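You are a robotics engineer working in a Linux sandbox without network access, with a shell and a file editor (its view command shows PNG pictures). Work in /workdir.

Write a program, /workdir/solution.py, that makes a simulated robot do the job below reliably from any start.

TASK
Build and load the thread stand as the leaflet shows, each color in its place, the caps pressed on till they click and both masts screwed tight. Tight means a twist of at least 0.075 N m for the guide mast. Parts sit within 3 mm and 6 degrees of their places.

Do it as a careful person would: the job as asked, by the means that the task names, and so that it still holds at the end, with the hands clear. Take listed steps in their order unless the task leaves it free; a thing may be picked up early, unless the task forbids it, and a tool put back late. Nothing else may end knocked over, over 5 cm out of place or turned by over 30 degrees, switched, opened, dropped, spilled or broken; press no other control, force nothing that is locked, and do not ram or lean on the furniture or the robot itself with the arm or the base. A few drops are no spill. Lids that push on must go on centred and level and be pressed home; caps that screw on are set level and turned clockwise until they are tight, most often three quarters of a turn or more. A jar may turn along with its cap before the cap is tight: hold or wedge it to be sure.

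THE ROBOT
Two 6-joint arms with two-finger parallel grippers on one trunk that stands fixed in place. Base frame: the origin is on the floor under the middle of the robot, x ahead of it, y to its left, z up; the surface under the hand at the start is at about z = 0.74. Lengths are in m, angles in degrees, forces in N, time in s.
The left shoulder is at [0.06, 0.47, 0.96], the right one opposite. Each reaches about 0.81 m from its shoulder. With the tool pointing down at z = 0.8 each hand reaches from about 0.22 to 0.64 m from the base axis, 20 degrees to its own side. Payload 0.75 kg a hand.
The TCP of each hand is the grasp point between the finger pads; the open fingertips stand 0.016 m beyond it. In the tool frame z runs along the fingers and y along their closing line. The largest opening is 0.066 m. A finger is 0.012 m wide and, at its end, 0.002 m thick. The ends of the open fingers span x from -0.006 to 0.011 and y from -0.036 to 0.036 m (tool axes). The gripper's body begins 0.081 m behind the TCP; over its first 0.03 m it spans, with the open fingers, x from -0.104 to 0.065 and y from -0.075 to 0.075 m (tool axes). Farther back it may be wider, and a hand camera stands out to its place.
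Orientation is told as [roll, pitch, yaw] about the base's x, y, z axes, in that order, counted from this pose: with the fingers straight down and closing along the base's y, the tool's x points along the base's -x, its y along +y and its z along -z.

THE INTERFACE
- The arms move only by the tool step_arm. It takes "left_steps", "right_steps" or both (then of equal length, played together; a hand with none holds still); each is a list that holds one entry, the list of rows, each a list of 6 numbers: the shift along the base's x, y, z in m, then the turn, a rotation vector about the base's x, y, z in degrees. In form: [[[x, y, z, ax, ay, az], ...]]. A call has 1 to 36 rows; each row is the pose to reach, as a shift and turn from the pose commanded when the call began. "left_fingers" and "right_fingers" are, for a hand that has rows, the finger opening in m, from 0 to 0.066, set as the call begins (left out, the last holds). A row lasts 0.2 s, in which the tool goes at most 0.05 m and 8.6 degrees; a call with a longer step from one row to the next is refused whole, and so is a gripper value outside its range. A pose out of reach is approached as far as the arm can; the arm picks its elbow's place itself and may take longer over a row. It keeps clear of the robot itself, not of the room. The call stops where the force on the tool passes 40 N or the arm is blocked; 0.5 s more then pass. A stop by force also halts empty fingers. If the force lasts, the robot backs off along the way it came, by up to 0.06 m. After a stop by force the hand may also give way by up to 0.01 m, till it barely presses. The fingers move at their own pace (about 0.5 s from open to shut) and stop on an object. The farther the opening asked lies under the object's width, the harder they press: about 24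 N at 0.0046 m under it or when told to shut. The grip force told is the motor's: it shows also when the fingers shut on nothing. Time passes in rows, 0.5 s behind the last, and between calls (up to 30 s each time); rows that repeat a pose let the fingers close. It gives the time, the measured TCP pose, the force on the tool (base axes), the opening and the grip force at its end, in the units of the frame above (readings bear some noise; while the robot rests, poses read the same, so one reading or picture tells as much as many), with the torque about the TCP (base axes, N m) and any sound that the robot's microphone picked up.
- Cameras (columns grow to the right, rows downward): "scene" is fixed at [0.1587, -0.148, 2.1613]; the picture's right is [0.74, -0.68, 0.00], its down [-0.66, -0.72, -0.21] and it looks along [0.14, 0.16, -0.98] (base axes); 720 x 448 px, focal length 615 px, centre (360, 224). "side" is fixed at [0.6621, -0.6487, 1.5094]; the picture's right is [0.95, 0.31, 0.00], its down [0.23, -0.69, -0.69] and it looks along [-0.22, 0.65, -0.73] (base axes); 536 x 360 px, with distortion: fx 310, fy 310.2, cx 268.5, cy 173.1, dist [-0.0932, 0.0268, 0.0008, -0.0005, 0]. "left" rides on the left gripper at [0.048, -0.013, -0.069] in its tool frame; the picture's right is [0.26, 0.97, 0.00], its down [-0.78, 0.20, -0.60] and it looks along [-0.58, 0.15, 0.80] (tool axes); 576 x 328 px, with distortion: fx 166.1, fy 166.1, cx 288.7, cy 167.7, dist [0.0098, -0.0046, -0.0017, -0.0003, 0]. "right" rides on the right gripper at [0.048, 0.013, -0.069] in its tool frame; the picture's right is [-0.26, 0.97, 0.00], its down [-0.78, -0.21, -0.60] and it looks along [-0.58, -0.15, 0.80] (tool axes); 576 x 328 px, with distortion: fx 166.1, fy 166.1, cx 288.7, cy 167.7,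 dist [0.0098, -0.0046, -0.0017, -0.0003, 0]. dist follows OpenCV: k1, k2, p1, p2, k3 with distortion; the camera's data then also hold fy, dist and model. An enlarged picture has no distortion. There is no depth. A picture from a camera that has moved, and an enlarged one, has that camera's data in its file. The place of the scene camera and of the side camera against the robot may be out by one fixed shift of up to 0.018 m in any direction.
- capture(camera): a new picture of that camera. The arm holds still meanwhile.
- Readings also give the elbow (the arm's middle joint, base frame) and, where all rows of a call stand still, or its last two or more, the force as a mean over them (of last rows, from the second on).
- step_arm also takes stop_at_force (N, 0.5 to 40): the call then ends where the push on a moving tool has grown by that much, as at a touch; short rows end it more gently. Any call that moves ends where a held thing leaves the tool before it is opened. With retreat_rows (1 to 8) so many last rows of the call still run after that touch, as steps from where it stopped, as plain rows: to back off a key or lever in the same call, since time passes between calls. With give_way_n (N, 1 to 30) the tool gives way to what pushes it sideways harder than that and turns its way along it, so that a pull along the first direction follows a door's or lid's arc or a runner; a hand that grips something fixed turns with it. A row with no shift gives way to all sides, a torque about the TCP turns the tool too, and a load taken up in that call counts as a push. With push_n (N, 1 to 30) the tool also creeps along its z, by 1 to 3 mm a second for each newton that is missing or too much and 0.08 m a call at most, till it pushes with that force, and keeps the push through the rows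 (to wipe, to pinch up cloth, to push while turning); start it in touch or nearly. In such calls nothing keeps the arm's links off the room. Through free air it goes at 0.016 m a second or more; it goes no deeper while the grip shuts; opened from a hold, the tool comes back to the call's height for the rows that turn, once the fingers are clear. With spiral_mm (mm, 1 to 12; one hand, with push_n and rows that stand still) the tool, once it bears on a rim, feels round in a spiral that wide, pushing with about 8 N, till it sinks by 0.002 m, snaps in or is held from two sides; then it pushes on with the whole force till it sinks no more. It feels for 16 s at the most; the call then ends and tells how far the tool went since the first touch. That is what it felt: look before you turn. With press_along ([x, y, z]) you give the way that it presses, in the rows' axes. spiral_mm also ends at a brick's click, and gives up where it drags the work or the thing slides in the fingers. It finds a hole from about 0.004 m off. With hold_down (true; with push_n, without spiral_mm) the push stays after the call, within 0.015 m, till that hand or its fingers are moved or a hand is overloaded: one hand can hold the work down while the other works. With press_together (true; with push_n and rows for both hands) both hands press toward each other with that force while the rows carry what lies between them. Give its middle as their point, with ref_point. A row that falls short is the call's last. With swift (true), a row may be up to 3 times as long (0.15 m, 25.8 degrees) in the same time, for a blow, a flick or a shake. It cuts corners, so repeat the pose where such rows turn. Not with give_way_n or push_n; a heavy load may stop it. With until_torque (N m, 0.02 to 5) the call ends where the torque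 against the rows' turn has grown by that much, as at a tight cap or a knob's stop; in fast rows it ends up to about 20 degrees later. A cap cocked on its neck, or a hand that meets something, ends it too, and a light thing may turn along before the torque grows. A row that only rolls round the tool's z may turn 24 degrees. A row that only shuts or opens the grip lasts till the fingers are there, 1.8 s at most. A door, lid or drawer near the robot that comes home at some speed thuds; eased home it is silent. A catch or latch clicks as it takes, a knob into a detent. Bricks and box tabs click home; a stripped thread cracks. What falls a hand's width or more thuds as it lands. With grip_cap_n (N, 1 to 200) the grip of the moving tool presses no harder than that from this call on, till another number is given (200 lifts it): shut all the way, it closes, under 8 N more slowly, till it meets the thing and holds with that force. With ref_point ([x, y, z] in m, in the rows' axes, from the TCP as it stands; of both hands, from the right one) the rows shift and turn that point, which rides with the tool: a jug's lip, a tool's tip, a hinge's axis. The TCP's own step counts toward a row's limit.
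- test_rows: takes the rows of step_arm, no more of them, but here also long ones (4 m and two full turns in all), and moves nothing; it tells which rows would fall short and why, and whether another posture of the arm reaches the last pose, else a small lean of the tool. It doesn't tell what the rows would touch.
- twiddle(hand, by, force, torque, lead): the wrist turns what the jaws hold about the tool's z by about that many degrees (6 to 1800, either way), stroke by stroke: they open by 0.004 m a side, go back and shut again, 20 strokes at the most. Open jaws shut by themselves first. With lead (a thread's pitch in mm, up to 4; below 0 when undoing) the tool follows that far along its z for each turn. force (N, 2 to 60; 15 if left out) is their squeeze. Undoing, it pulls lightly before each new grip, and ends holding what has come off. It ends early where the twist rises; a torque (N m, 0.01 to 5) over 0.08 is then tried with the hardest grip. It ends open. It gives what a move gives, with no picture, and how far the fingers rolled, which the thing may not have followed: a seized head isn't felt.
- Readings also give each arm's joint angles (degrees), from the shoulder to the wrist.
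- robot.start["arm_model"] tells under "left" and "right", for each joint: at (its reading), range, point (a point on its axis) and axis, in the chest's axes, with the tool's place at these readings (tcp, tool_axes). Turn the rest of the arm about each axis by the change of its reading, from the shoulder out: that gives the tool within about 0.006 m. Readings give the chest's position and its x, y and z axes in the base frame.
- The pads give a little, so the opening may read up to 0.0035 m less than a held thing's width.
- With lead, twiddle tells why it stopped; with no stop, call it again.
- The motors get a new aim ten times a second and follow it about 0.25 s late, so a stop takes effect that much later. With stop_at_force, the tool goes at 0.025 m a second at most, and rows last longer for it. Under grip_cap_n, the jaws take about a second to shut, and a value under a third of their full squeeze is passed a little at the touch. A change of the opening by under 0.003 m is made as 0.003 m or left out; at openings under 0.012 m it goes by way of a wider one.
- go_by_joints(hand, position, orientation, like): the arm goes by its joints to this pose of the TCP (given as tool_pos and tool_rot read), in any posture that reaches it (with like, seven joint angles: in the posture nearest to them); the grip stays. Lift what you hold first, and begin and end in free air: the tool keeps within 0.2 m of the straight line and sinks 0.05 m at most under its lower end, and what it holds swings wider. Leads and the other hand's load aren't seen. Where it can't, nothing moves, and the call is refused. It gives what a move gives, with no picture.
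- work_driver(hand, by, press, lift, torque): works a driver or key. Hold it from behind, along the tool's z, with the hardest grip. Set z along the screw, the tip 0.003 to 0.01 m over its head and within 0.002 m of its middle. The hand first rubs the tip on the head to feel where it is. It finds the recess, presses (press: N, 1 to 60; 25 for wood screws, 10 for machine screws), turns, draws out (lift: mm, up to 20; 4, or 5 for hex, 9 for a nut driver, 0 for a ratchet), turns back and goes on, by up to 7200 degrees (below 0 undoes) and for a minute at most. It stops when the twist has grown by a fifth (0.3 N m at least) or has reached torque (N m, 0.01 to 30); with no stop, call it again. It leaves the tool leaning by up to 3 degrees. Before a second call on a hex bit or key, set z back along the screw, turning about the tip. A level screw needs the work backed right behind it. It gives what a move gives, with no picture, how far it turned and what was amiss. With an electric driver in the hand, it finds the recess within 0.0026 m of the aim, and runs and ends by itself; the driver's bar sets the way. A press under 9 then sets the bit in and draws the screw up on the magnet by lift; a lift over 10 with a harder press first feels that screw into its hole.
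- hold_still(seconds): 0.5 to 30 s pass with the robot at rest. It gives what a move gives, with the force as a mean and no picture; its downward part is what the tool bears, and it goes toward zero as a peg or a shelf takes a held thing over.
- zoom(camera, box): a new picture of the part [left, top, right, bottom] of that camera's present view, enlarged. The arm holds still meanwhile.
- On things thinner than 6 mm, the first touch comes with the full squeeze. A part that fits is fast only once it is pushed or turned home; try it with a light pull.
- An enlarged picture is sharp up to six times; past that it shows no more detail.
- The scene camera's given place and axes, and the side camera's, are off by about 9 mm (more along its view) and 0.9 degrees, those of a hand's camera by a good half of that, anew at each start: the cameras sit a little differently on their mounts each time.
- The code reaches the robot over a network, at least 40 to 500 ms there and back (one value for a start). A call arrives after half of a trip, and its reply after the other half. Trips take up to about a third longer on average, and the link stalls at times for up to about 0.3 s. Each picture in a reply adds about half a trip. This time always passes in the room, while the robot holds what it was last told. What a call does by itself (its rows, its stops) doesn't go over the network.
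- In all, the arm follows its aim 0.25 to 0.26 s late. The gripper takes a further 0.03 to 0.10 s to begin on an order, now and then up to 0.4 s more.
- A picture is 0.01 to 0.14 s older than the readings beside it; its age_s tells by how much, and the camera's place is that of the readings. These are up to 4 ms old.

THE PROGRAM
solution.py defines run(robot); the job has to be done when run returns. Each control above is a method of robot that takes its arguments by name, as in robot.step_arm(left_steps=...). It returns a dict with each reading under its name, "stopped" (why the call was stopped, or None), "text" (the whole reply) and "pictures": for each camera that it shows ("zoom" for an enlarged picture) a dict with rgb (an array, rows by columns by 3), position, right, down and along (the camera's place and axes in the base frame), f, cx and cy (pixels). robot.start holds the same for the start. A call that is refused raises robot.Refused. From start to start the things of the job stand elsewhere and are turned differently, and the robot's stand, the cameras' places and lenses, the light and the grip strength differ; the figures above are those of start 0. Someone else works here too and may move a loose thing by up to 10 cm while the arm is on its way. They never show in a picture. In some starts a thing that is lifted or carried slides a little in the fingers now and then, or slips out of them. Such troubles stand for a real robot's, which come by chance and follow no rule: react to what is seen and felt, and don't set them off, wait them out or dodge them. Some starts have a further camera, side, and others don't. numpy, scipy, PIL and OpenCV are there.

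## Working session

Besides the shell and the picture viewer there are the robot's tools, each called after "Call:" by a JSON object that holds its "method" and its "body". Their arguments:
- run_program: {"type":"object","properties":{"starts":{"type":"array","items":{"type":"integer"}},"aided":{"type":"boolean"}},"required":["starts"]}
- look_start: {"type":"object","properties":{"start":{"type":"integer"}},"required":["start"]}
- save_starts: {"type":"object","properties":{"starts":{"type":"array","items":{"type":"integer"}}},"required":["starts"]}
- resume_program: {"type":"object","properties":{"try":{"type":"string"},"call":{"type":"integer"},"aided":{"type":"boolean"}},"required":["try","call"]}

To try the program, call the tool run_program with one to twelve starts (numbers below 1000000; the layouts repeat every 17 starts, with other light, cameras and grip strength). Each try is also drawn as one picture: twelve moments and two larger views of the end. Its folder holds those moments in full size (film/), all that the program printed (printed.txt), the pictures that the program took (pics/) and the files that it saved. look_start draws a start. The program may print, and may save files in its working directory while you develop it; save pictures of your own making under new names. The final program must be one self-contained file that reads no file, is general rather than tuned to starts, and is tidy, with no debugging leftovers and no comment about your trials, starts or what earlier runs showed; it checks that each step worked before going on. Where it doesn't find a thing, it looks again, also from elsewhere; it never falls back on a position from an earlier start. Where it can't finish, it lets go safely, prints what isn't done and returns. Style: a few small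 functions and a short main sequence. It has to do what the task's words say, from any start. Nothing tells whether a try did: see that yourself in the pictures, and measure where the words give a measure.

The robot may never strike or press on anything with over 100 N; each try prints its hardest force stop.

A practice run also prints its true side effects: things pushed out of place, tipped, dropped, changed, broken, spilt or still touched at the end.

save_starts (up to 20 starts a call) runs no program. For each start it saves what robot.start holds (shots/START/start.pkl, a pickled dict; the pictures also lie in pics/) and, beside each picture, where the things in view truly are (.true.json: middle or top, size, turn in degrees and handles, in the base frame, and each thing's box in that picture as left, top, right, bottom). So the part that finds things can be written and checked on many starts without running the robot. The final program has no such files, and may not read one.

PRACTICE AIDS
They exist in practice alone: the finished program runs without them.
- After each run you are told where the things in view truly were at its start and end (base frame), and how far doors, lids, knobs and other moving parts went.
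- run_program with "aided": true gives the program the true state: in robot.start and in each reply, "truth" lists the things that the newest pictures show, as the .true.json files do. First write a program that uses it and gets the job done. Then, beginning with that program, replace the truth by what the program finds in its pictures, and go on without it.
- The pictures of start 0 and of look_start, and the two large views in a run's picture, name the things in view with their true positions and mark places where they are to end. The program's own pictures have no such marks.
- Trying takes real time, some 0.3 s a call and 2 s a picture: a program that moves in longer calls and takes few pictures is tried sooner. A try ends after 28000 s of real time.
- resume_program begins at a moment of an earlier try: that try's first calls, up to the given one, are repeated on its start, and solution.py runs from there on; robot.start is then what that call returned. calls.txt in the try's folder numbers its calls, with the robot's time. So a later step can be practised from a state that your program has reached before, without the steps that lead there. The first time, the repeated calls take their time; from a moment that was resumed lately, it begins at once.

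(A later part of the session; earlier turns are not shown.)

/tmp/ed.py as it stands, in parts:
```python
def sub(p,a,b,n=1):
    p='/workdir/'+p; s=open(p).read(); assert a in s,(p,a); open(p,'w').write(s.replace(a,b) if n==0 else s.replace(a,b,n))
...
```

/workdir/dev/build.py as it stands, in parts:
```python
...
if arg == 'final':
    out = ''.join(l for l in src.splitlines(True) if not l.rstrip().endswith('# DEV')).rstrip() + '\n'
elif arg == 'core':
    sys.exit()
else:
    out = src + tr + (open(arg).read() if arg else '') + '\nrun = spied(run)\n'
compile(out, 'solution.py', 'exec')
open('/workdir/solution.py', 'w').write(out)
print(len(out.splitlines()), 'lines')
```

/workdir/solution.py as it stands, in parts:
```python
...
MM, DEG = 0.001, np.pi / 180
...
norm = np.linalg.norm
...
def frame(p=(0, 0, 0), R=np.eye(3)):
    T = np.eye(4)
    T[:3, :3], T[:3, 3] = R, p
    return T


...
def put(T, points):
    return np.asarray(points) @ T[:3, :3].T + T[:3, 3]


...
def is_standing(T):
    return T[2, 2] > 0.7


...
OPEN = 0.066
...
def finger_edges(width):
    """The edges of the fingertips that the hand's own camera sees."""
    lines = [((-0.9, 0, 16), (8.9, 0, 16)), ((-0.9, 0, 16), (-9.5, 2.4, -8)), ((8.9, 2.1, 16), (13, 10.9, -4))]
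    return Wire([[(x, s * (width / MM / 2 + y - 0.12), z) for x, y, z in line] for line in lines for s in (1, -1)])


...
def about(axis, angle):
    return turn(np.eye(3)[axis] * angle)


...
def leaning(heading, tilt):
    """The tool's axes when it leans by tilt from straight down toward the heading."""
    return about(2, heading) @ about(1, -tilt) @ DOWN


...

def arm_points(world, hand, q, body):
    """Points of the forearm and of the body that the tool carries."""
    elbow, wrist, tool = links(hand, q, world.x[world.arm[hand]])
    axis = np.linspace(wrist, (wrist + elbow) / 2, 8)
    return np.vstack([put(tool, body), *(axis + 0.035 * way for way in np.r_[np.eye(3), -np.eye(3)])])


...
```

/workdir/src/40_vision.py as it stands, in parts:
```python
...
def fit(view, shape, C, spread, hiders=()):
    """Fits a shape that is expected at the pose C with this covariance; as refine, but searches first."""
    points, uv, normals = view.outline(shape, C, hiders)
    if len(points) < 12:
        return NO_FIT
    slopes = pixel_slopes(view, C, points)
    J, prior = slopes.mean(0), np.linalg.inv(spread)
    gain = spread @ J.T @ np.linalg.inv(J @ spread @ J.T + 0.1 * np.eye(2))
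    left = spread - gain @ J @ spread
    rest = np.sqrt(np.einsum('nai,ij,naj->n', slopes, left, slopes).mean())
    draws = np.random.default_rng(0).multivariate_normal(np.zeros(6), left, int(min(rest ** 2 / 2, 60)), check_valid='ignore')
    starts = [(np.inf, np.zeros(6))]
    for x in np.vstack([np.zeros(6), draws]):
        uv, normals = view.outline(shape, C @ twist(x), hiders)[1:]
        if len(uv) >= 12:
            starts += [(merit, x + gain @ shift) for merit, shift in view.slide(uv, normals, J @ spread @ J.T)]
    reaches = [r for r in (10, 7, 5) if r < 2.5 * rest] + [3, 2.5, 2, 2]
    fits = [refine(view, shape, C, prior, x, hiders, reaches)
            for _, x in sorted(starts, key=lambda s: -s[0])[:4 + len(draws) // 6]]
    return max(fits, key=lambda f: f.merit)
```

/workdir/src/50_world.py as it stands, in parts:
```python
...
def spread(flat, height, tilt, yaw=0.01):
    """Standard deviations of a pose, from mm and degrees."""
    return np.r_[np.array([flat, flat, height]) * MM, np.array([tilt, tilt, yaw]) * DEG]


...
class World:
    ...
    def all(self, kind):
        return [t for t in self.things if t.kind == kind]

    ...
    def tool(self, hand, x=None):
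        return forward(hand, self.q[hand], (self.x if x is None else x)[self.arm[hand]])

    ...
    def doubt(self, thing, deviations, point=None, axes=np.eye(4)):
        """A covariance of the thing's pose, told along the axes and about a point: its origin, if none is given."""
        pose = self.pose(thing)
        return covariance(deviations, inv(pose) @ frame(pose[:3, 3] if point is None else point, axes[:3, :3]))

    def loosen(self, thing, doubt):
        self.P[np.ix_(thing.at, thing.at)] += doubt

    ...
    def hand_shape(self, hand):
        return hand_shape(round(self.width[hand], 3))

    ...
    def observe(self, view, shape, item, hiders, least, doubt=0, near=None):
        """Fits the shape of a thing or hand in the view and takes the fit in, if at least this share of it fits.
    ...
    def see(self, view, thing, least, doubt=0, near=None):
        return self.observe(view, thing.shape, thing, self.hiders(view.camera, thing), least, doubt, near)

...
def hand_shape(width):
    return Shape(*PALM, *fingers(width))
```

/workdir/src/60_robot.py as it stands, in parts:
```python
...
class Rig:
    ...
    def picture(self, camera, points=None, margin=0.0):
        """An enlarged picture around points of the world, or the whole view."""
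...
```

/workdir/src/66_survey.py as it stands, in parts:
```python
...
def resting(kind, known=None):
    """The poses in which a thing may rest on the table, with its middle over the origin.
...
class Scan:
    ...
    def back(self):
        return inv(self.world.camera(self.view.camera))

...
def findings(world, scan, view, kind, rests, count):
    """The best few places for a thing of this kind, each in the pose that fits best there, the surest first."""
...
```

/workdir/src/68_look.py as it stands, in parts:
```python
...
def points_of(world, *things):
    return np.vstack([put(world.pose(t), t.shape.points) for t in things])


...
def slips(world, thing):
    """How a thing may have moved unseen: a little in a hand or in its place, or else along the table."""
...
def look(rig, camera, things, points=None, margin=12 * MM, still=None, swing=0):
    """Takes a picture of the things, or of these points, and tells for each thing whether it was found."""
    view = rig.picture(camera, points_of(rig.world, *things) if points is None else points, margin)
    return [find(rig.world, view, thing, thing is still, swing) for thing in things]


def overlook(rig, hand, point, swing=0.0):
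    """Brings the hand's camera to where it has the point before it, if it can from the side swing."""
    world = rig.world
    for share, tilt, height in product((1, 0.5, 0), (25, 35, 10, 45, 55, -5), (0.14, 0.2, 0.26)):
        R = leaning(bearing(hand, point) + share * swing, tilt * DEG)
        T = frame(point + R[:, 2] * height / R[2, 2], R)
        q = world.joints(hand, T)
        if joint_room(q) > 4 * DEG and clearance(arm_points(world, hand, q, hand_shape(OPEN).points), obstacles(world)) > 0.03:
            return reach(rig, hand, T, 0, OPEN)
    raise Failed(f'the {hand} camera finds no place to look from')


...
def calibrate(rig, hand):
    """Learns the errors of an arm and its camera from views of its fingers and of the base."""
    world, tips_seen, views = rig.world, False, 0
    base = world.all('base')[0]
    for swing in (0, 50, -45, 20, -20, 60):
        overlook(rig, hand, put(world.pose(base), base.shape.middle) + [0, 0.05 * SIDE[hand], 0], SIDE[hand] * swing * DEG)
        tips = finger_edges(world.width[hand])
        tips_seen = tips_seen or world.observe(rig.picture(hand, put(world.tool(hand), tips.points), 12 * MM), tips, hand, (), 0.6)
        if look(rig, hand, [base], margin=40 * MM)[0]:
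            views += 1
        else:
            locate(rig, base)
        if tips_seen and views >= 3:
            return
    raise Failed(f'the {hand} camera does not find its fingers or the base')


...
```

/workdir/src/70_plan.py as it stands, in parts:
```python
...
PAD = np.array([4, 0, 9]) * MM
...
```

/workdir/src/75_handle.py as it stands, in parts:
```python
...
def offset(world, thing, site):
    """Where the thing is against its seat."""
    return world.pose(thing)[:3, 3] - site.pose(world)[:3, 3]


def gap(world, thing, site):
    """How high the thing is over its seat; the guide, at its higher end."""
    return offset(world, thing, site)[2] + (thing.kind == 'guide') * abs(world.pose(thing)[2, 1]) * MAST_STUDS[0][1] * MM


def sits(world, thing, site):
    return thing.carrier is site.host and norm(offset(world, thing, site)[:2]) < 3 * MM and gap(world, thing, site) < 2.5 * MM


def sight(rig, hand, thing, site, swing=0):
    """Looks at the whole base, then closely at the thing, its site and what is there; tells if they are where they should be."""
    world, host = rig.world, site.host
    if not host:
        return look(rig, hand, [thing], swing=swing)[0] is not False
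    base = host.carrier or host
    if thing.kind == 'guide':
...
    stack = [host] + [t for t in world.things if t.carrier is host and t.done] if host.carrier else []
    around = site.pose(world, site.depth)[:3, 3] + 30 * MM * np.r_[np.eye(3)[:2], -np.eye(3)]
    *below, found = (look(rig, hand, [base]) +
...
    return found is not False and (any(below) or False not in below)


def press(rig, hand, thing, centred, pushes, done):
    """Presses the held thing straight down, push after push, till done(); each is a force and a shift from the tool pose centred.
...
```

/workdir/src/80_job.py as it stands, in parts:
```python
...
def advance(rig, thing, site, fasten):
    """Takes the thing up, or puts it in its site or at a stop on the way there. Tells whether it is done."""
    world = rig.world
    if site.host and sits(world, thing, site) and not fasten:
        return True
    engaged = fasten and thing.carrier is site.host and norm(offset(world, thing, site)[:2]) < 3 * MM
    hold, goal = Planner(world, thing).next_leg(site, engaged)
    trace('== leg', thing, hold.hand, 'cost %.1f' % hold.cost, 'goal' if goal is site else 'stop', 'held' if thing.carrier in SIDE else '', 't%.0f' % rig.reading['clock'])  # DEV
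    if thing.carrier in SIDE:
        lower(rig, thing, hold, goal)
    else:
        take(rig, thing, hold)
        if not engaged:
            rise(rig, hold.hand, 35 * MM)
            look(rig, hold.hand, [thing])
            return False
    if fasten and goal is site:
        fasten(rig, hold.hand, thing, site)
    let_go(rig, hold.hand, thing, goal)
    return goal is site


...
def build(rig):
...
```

```bash
cd /workdir; awk 'length>125 {print FILENAME": "FNR": "$0}' src/*.py | grep -v "# DEV"; python - <<'E'
import ast,re
s=open('/workdir/solution.py').read(); t=ast.parse(s)
names=[]
for n in ast.walk(t):
    if isinstance(n,(ast.FunctionDef,ast.ClassDef)): names.append(n.name)
    if isinstance(n,(ast.Import,ast.ImportFrom)): names+= [(a.asname or a.name) for a in n.names]
    if isinstance(n,ast.Name) and isinstance(n.ctx,ast.Store): names.append(n.id)
    if isinstance(n,ast.Attribute) and isinstance(n.ctx,ast.Store): names.append(n.attr)
print([n for n in set(names) if len(re.findall(r'\b'+n+r'\b',s))<2])
# locals stored but never loaded
for f in ast.walk(t):
    if isinstance(f,ast.FunctionDef):
        st={n.id for n in ast.walk(f) if isinstance(n,ast.Name) and isinstance(n.ctx,ast.Store)}|{a.arg for a in f.args.args}
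        ld={n.id for n in ast.walk(f) if isinstance(n,ast.Name) and isinstance(n.ctx,ast.Load)}
        if st-ld-{'_','self'}: print(f.name, st-ld-{'_','self'})
print(sorted([(f.end_lineno-f.lineno+1,f.name) for f in ast.walk(t) if isinstance(f,ast.FunctionDef)])[::-1][:8])
E
```

```text
src/40_vision.py: 4: # A fitted pose: its twist from the expected one, the picture's information on it, the share of the outline that fits, its merit.
src/40_vision.py: 153:     draws = np.random.default_rng(0).multivariate_normal(np.zeros(6), left, int(min(rest ** 2 / 2, 60)), check_valid='ignore')
src/50_world.py: 186:         fits = [fit(view, thing.shape, C @ move, self.expect(view.camera, thing, thing.shape, move)[2] + doubt, hiders) for move in moves]
src/60_robot.py: 60:             if reply['stopped'] or 'leant' in reply['text'] or ('out of reach' in reply['text'] and abs(lag).max() > 4 * DEG):
src/66_survey.py: 27:         M = np.array([[k, 0, whole['cx'] - 0.5 - k * (tile['cx'] - 0.5)], [0, k, whole['cy'] - 0.5 - k * (tile['cy'] - 0.5)]])
src/66_survey.py: 169:     rivals = lambda f: [g for g in found if norm(f.middle - g.middle) < 15 * MM and is_standing(g.pose) != is_standing(f.pose)]
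src/66_survey.py: 186:             for f in findings(world, scan, view, kind, resting(kind, None if first else seekers[0].pose), 2 * len(seekers) + 3):
src/68_look.py: 52:     if any(world.see(view, thing, least, size ** 2 * slips(world, thing)) for size in ([0] if still else [1] if thing.carrier else [1, 2.5])):
src/68_look.py: 70:         if joint_room(q) > 4 * DEG and clearance(arm_points(world, hand, q, hand_shape(OPEN).points), obstacles(world)) > 0.03:
src/68_look.py: 140:         tips_seen = tips_seen or world.observe(rig.picture(hand, put(world.tool(hand), tips.points), 12 * MM), tips, hand, (), 0.6)
src/70_plan.py: 8:          'reel': (36, 31.5, 50), 'cap': (12, 17, 32), 'bobbin': (10, 20.8, 36), 'mast': (105, 14, 32), 'guide': (7.5, 22, 36)}
src/70_plan.py: 48:         found = [(abs(roll) / 10 + abs(skew) / 3, (s / 60) ** 2 + (tilt / 40) ** 4, [0, s, height], leaning(90 * DEG, tilt * DEG), 1,
src/70_plan.py: 58:         found = [(0, ((tilt - 25) / 15 if kind == 'mast' else (tilt - 35) / 35) ** 2, [0, 0, height], leaning(0, tilt * DEG), 0, np.eye(3))
src/75_handle.py: 25:     world.loosen(thing, world.doubt(thing, np.r_[0.5 * MM, 4 * MM, 0.5 * MM, 8 * DEG, 0.7 * DEG, 8 * DEG], put(tool, PAD), tool))
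src/75_handle.py: 57:     return thing.carrier is site.host and norm(offset(world, thing, site)[:2]) < 3 * MM and gap(world, thing, site) < 2.5 * MM
src/75_handle.py: 61:     """Looks at the whole base, then closely at the thing, its site and what is there; tells if they are where they should be."""
src/75_handle.py: 67:         return any([all(look(rig, camera, [base, *world.all('mast'), thing], swing=swing)[::3]) for camera in (hand, 'scene')])
src/75_handle.py: 71:                      look(rig, hand, [base, *stack, thing], np.vstack([points_of(world, thing), around]), still=base, swing=swing))
src/75_handle.py: 76:     """Presses the held thing straight down, push after push, till done(); each is a force and a shift from the tool pose centred.
src/75_handle.py: 90:     """Carries the thing to its site and lets it down into it; anew, and then a little aside, if it comes to stand on the rim."""
src/75_handle.py: 131:     world.loosen(thing, world.doubt(thing, spread(0.3, 0.4, 1 if 'pin' in thing.kind else 0.4) if site.host else spread(1.5, 1, 1)))
src/77_fasten.py: 69:     press(rig, hand, cap, frame(-offset(world, cap, site) * [1, 1, 0]) @ world.tool(hand), product(np.arange(4, 32, 1.5), [0], [0]),
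['__str__', 'run']
edges {'eye'}
edges {'eye'}
[(29, 'lower'), (26, 'drive'), (22, 'sweep'), (21, 'travel'), (21, 'candidates'), (20, 'prepare'), (20, 'fit'), (20, 'easiest')]
```

```bash
cd /workdir; python - <<'E'
exec(open('/tmp/ed.py').read())
sub('src/40_vision.py',"# A fitted pose: its twist from the expected one, the picture's information on it, the share of the outline that fits, its merit.",
"# A fitted pose: its twist from the expected one, the picture's information on it, the share of the outline\n# that fits, and its merit.")
sub('src/40_vision.py',"""    draws = np.random.default_rng(0).multivariate_normal(np.zeros(6), left, int(min(rest ** 2 / 2, 60)), check_valid='ignore')
""","""    count = int(min(rest ** 2 / 2, 60))
    draws = np.random.default_rng(0).multivariate_normal(np.zeros(6), left, count, check_valid='ignore')
""")
sub('src/40_vision.py',"[:4 + len(draws) // 6]","[:4 + count // 6]")
sub('src/50_world.py',"""[2] + doubt, hiders) for move in moves]""","""[2] + doubt, hiders)
                for move in moves]""")
sub('src/60_robot.py',"""            if reply['stopped'] or 'leant' in reply['text'] or ('out of reach' in reply['text'] and abs(lag).max() > 4 * DEG):
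""","""            short = 'leant' in reply['text'] or ('out of reach' in reply['text'] and abs(lag).max() > 4 * DEG)
            if reply['stopped'] or short:
""")
sub('src/66_survey.py',"""        M = np.array([[k, 0, whole['cx'] - 0.5 - k * (tile['cx'] - 0.5)], [0, k, whole['cy'] - 0.5 - k * (tile['cy'] - 0.5)]])
""","""        M = np.c_[k * np.eye(2), [whole[c] - 0.5 - k * (tile[c] - 0.5) for c in ('cx', 'cy')]]
""")
sub('src/66_survey.py',"""    rivals = lambda f: [g for g in found if norm(f.middle - g.middle) < 15 * MM and is_standing(g.pose) != is_standing(f.pose)]
    found = [f for f in found if all(g.merit < f.merit for g in rivals(f))]
""","""    rivals = lambda f, g: norm(f.middle - g.middle) < 15 * MM and is_standing(g.pose) != is_standing(f.pose)
    found = [f for f in found if all(g.merit < f.merit for g in found if rivals(f, g))]
""")
sub('src/66_survey.py',"""            for f in findings(world, scan, view, kind, resting(kind, None if first else seekers[0].pose), 2 * len(seekers) + 3):
""","""            rests = resting(kind, None if first else seekers[0].pose)
            for f in findings(world, scan, view, kind, rests, 2 * len(seekers) + 3):
""")
sub('src/68_look.py',"""    if any(world.see(view, thing, least, size ** 2 * slips(world, thing)) for size in ([0] if still else [1] if thing.carrier else [1, 2.5])):
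""","""    sizes = [0] if still else [1] if thing.carrier else [1, 2.5]
    if any(world.see(view, thing, least, size ** 2 * slips(world, thing)) for size in sizes):
""")
sub('src/68_look.py',"""    world = rig.world
    for share, tilt, height in product(""","""    world, body = rig.world, hand_shape(OPEN).points
    for share, tilt, height in product(""")
sub('src/68_look.py',"arm_points(world, hand, q, hand_shape(OPEN).points)","arm_points(world, hand, q, body)")
sub('src/68_look.py',"""        tips = finger_edges(world.width[hand])
        tips_seen = tips_seen or world.observe(rig.picture(hand, put(world.tool(hand), tips.points), 12 * MM), tips, hand, (), 0.6)
""","""        if not tips_seen:
            tips = finger_edges(world.width[hand])
            tips_seen = world.observe(rig.picture(hand, put(world.tool(hand), tips.points), 12 * MM), tips, hand, (), 0.6)
""")
sub('src/70_plan.py',"""         'reel': (36, 31.5, 50), 'cap': (12, 17, 32), 'bobbin': (10, 20.8, 36), 'mast': (105, 14, 32), 'guide': (7.5, 22, 36)}""",
"""         'reel': (36, 31.5, 50), 'cap': (12, 17, 32), 'bobbin': (10, 20.8, 36), 'mast': (105, 14, 32),
         'guide': (7.5, 22, 36)}""")
sub('src/70_plan.py',"""(tilt / 40) ** 4, [0, s, height], leaning(90 * DEG, tilt * DEG), 1,
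                  about(1""","""(tilt / 40) ** 4,
                  [0, s, height], leaning(90 * DEG, tilt * DEG), 1, about(1""")
sub('src/70_plan.py',"""/ 35) ** 2, [0, 0, height], leaning""","""/ 35) ** 2,
                  [0, 0, height], leaning""")
sub('src/75_handle.py',"""    world.loosen(thing, world.doubt(thing, np.r_[0.5 * MM, 4 * MM, 0.5 * MM, 8 * DEG, 0.7 * DEG, 8 * DEG], put(tool, PAD), tool))
""","""    squaring = np.array([0.5 * MM, 4 * MM, 0.5 * MM, 8 * DEG, 0.7 * DEG, 8 * DEG])
    world.loosen(thing, world.doubt(thing, squaring, put(tool, PAD), tool))
""")
sub('src/75_handle.py',"""    return thing.carrier is site.host and norm(offset(world, thing, site)[:2]) < 3 * MM and gap(world, thing, site) < 2.5 * MM
""","""    return is_engaged(world, thing, site) and gap(world, thing, site) < 2.5 * MM
""")
sub('src/75_handle.py',"def sits(","""def is_engaged(world, thing, site):
    return thing.carrier is site.host and norm(offset(world, thing, site)[:2]) < 3 * MM


def sits(""")
sub('src/80_job.py',"engaged = fasten and thing.carrier is site.host and norm(offset(world, thing, site)[:2]) < 3 * MM","engaged = fasten and is_engaged(world, thing, site)")
sub('src/75_handle.py','''"""Looks at the whole base, then closely at the thing, its site and what is there; tells if they are where they should be."""''',
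'''"""Looks at the whole base, then closely at the thing, its site and what is there; tells if all is as expected."""''')
sub('src/75_handle.py',"""        return any([all(look(rig, camera, [base, *world.all('mast'), thing], swing=swing)[::3]) for camera in (hand, 'scene')])
""","""        looks = [look(rig, camera, [base, *world.all('mast'), thing], swing=swing) for camera in (hand, 'scene')]
        return any(found[0] and found[-1] for found in looks)
""")
sub('src/75_handle.py',"""    *below, found = (look(rig, hand, [base]) +
                     look(rig, hand, [base, *stack, thing], np.vstack([points_of(world, thing), around]), still=base, swing=swing))
""","""    whole = look(rig, hand, [base])
    close = np.vstack([points_of(world, thing), around])
    *below, found = whole + look(rig, hand, [base, *stack, thing], close, still=base, swing=swing)
""")
sub('src/75_handle.py','''    """Presses the held thing straight down, push after push, till done(); each is a force and a shift from the tool pose centred.

    Each joint is bent as far as that force would bend it, and what drifts all the same is taken back.
''','''    """Presses the held thing straight down, push after push, till done().

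    A push is a force and a shift from the tool pose centred. Each joint is bent as far as that force would bend it,
    and what drifts all the same is taken back.
''')
sub('src/75_handle.py','''"""Carries the thing to its site and lets it down into it; anew, and then a little aside, if it comes to stand on the rim."""''',
'''"""Carries the thing to its site and lets it down into it; anew, and then a little aside, if it stands on the rim."""''')
sub('src/75_handle.py',"""    world.loosen(thing, world.doubt(thing, spread(0.3, 0.4, 1 if 'pin' in thing.kind else 0.4) if site.host else spread(1.5, 1, 1)))
""","""    play = spread(0.3, 0.4, 1 if 'pin' in thing.kind else 0.4) if site.host else spread(1.5, 1, 1)
    world.loosen(thing, world.doubt(thing, play))
""")
sub('src/77_fasten.py',"""    world = rig.world
    press(rig, hand, cap, frame(-offset(world, cap, site) * [1, 1, 0]) @ world.tool(hand), product(np.arange(4, 32, 1.5), [0], [0]),
""","""    world = rig.world
    centred = frame(-offset(world, cap, site) * [1, 1, 0]) @ world.tool(hand)
    press(rig, hand, cap, centred, [(force, 0, 0) for force in np.arange(4, 32, 1.5)],
""")
s=open('/workdir/dev/build.py').read()
s=s.replace(""".rstrip() + '\\n'
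elif""",""".rstrip() + '\\n'
    out = re.sub(r'\\n{4,}', '\\n\\n\\n', out)
elif""")
open('/workdir/dev/build.py','w').write(s)
E
python dev/build.py final; awk 'length>125' solution.py | wc -l; grep -n -B3 "^# -----" solution.py | grep -c "^[0-9]*-$"; python -c "
import importlib.util,sys
spec=importlib.util.spec_from_file_location('s','solution.py'); m=importlib.util.module_from_spec(spec); spec.loader.exec_module(m); print('ok')"; cp solution.py dev/final_043.py; rm -rf __pycache__; cat dev/sweep_all.py | head -30
```

```text
1876 lines
0
25
ok
"first sweep on every saved mosaic; keeps the state just before the masts are sought"
import sys, glob, os; sys.path.insert(0,'/workdir/dev')
from replay import *
core.TR['draw']=0
import io, contextlib
COUNTS={k:s.count for k,s in SOUGHT.items()}
def first(run):
    log=load(run)
    rig=Rig(Fake(unpack(log[0][2]))); w=rig.world
    for n,a,r in log[1:]:
        if n=='zoom' and a['camera']=='scene': break
        if 'left_tool_pos' in r: rig.take(r)
    v,C=mosaic_of(log)
    return rig,v
if __name__=='__main__':
    os.makedirs('/tmp/sw',exist_ok=True)
    for run in sys.argv[1:]:
        rig,v=first(run); w=rig.world
        out=io.StringIO(); t0=time.process_time()
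        with contextlib.redirect_stdout(out):
            [w.add(k,frame([.5,0,-9])) for k,c in COUNTS.items() for _ in range(c)]; sweep(w,v); lost=w.lost()
        truth=pickle.load(open(f'/workdir/dev/sw_truth/{run}.pkl','rb')) if os.path.exists(f'/workdir/dev/sw_truth/{run}.pkl') else []
        bad=[]
        for k,p,c in truth:
            m=SHAPES[k].middle; uv=v.pixels(put(c,m))
            ok=[t for t in w.all(k) if t not in lost and norm(v.pixels(put(inv(w.camera('scene'))@w.pose(t),m))-uv)<(6 if k!='leaflet' else 40) and w.pose(t)[:3,2]@p[:3,2]>.98 and (k not in('base','block') or w.pose(t)[:3,0]@p[:3,0]>.98)]
            if not ok: bad.append(k)
        sc={}
        for l in out.getvalue().splitlines():
            if 'scan' in l: k,x=l.split('scan ')[1].split(' |'); sc.setdefault(k,(sorted(int(y.rstrip('L')) for y in x.split(',') if y.strip())[::-1]+[0]*4))
```

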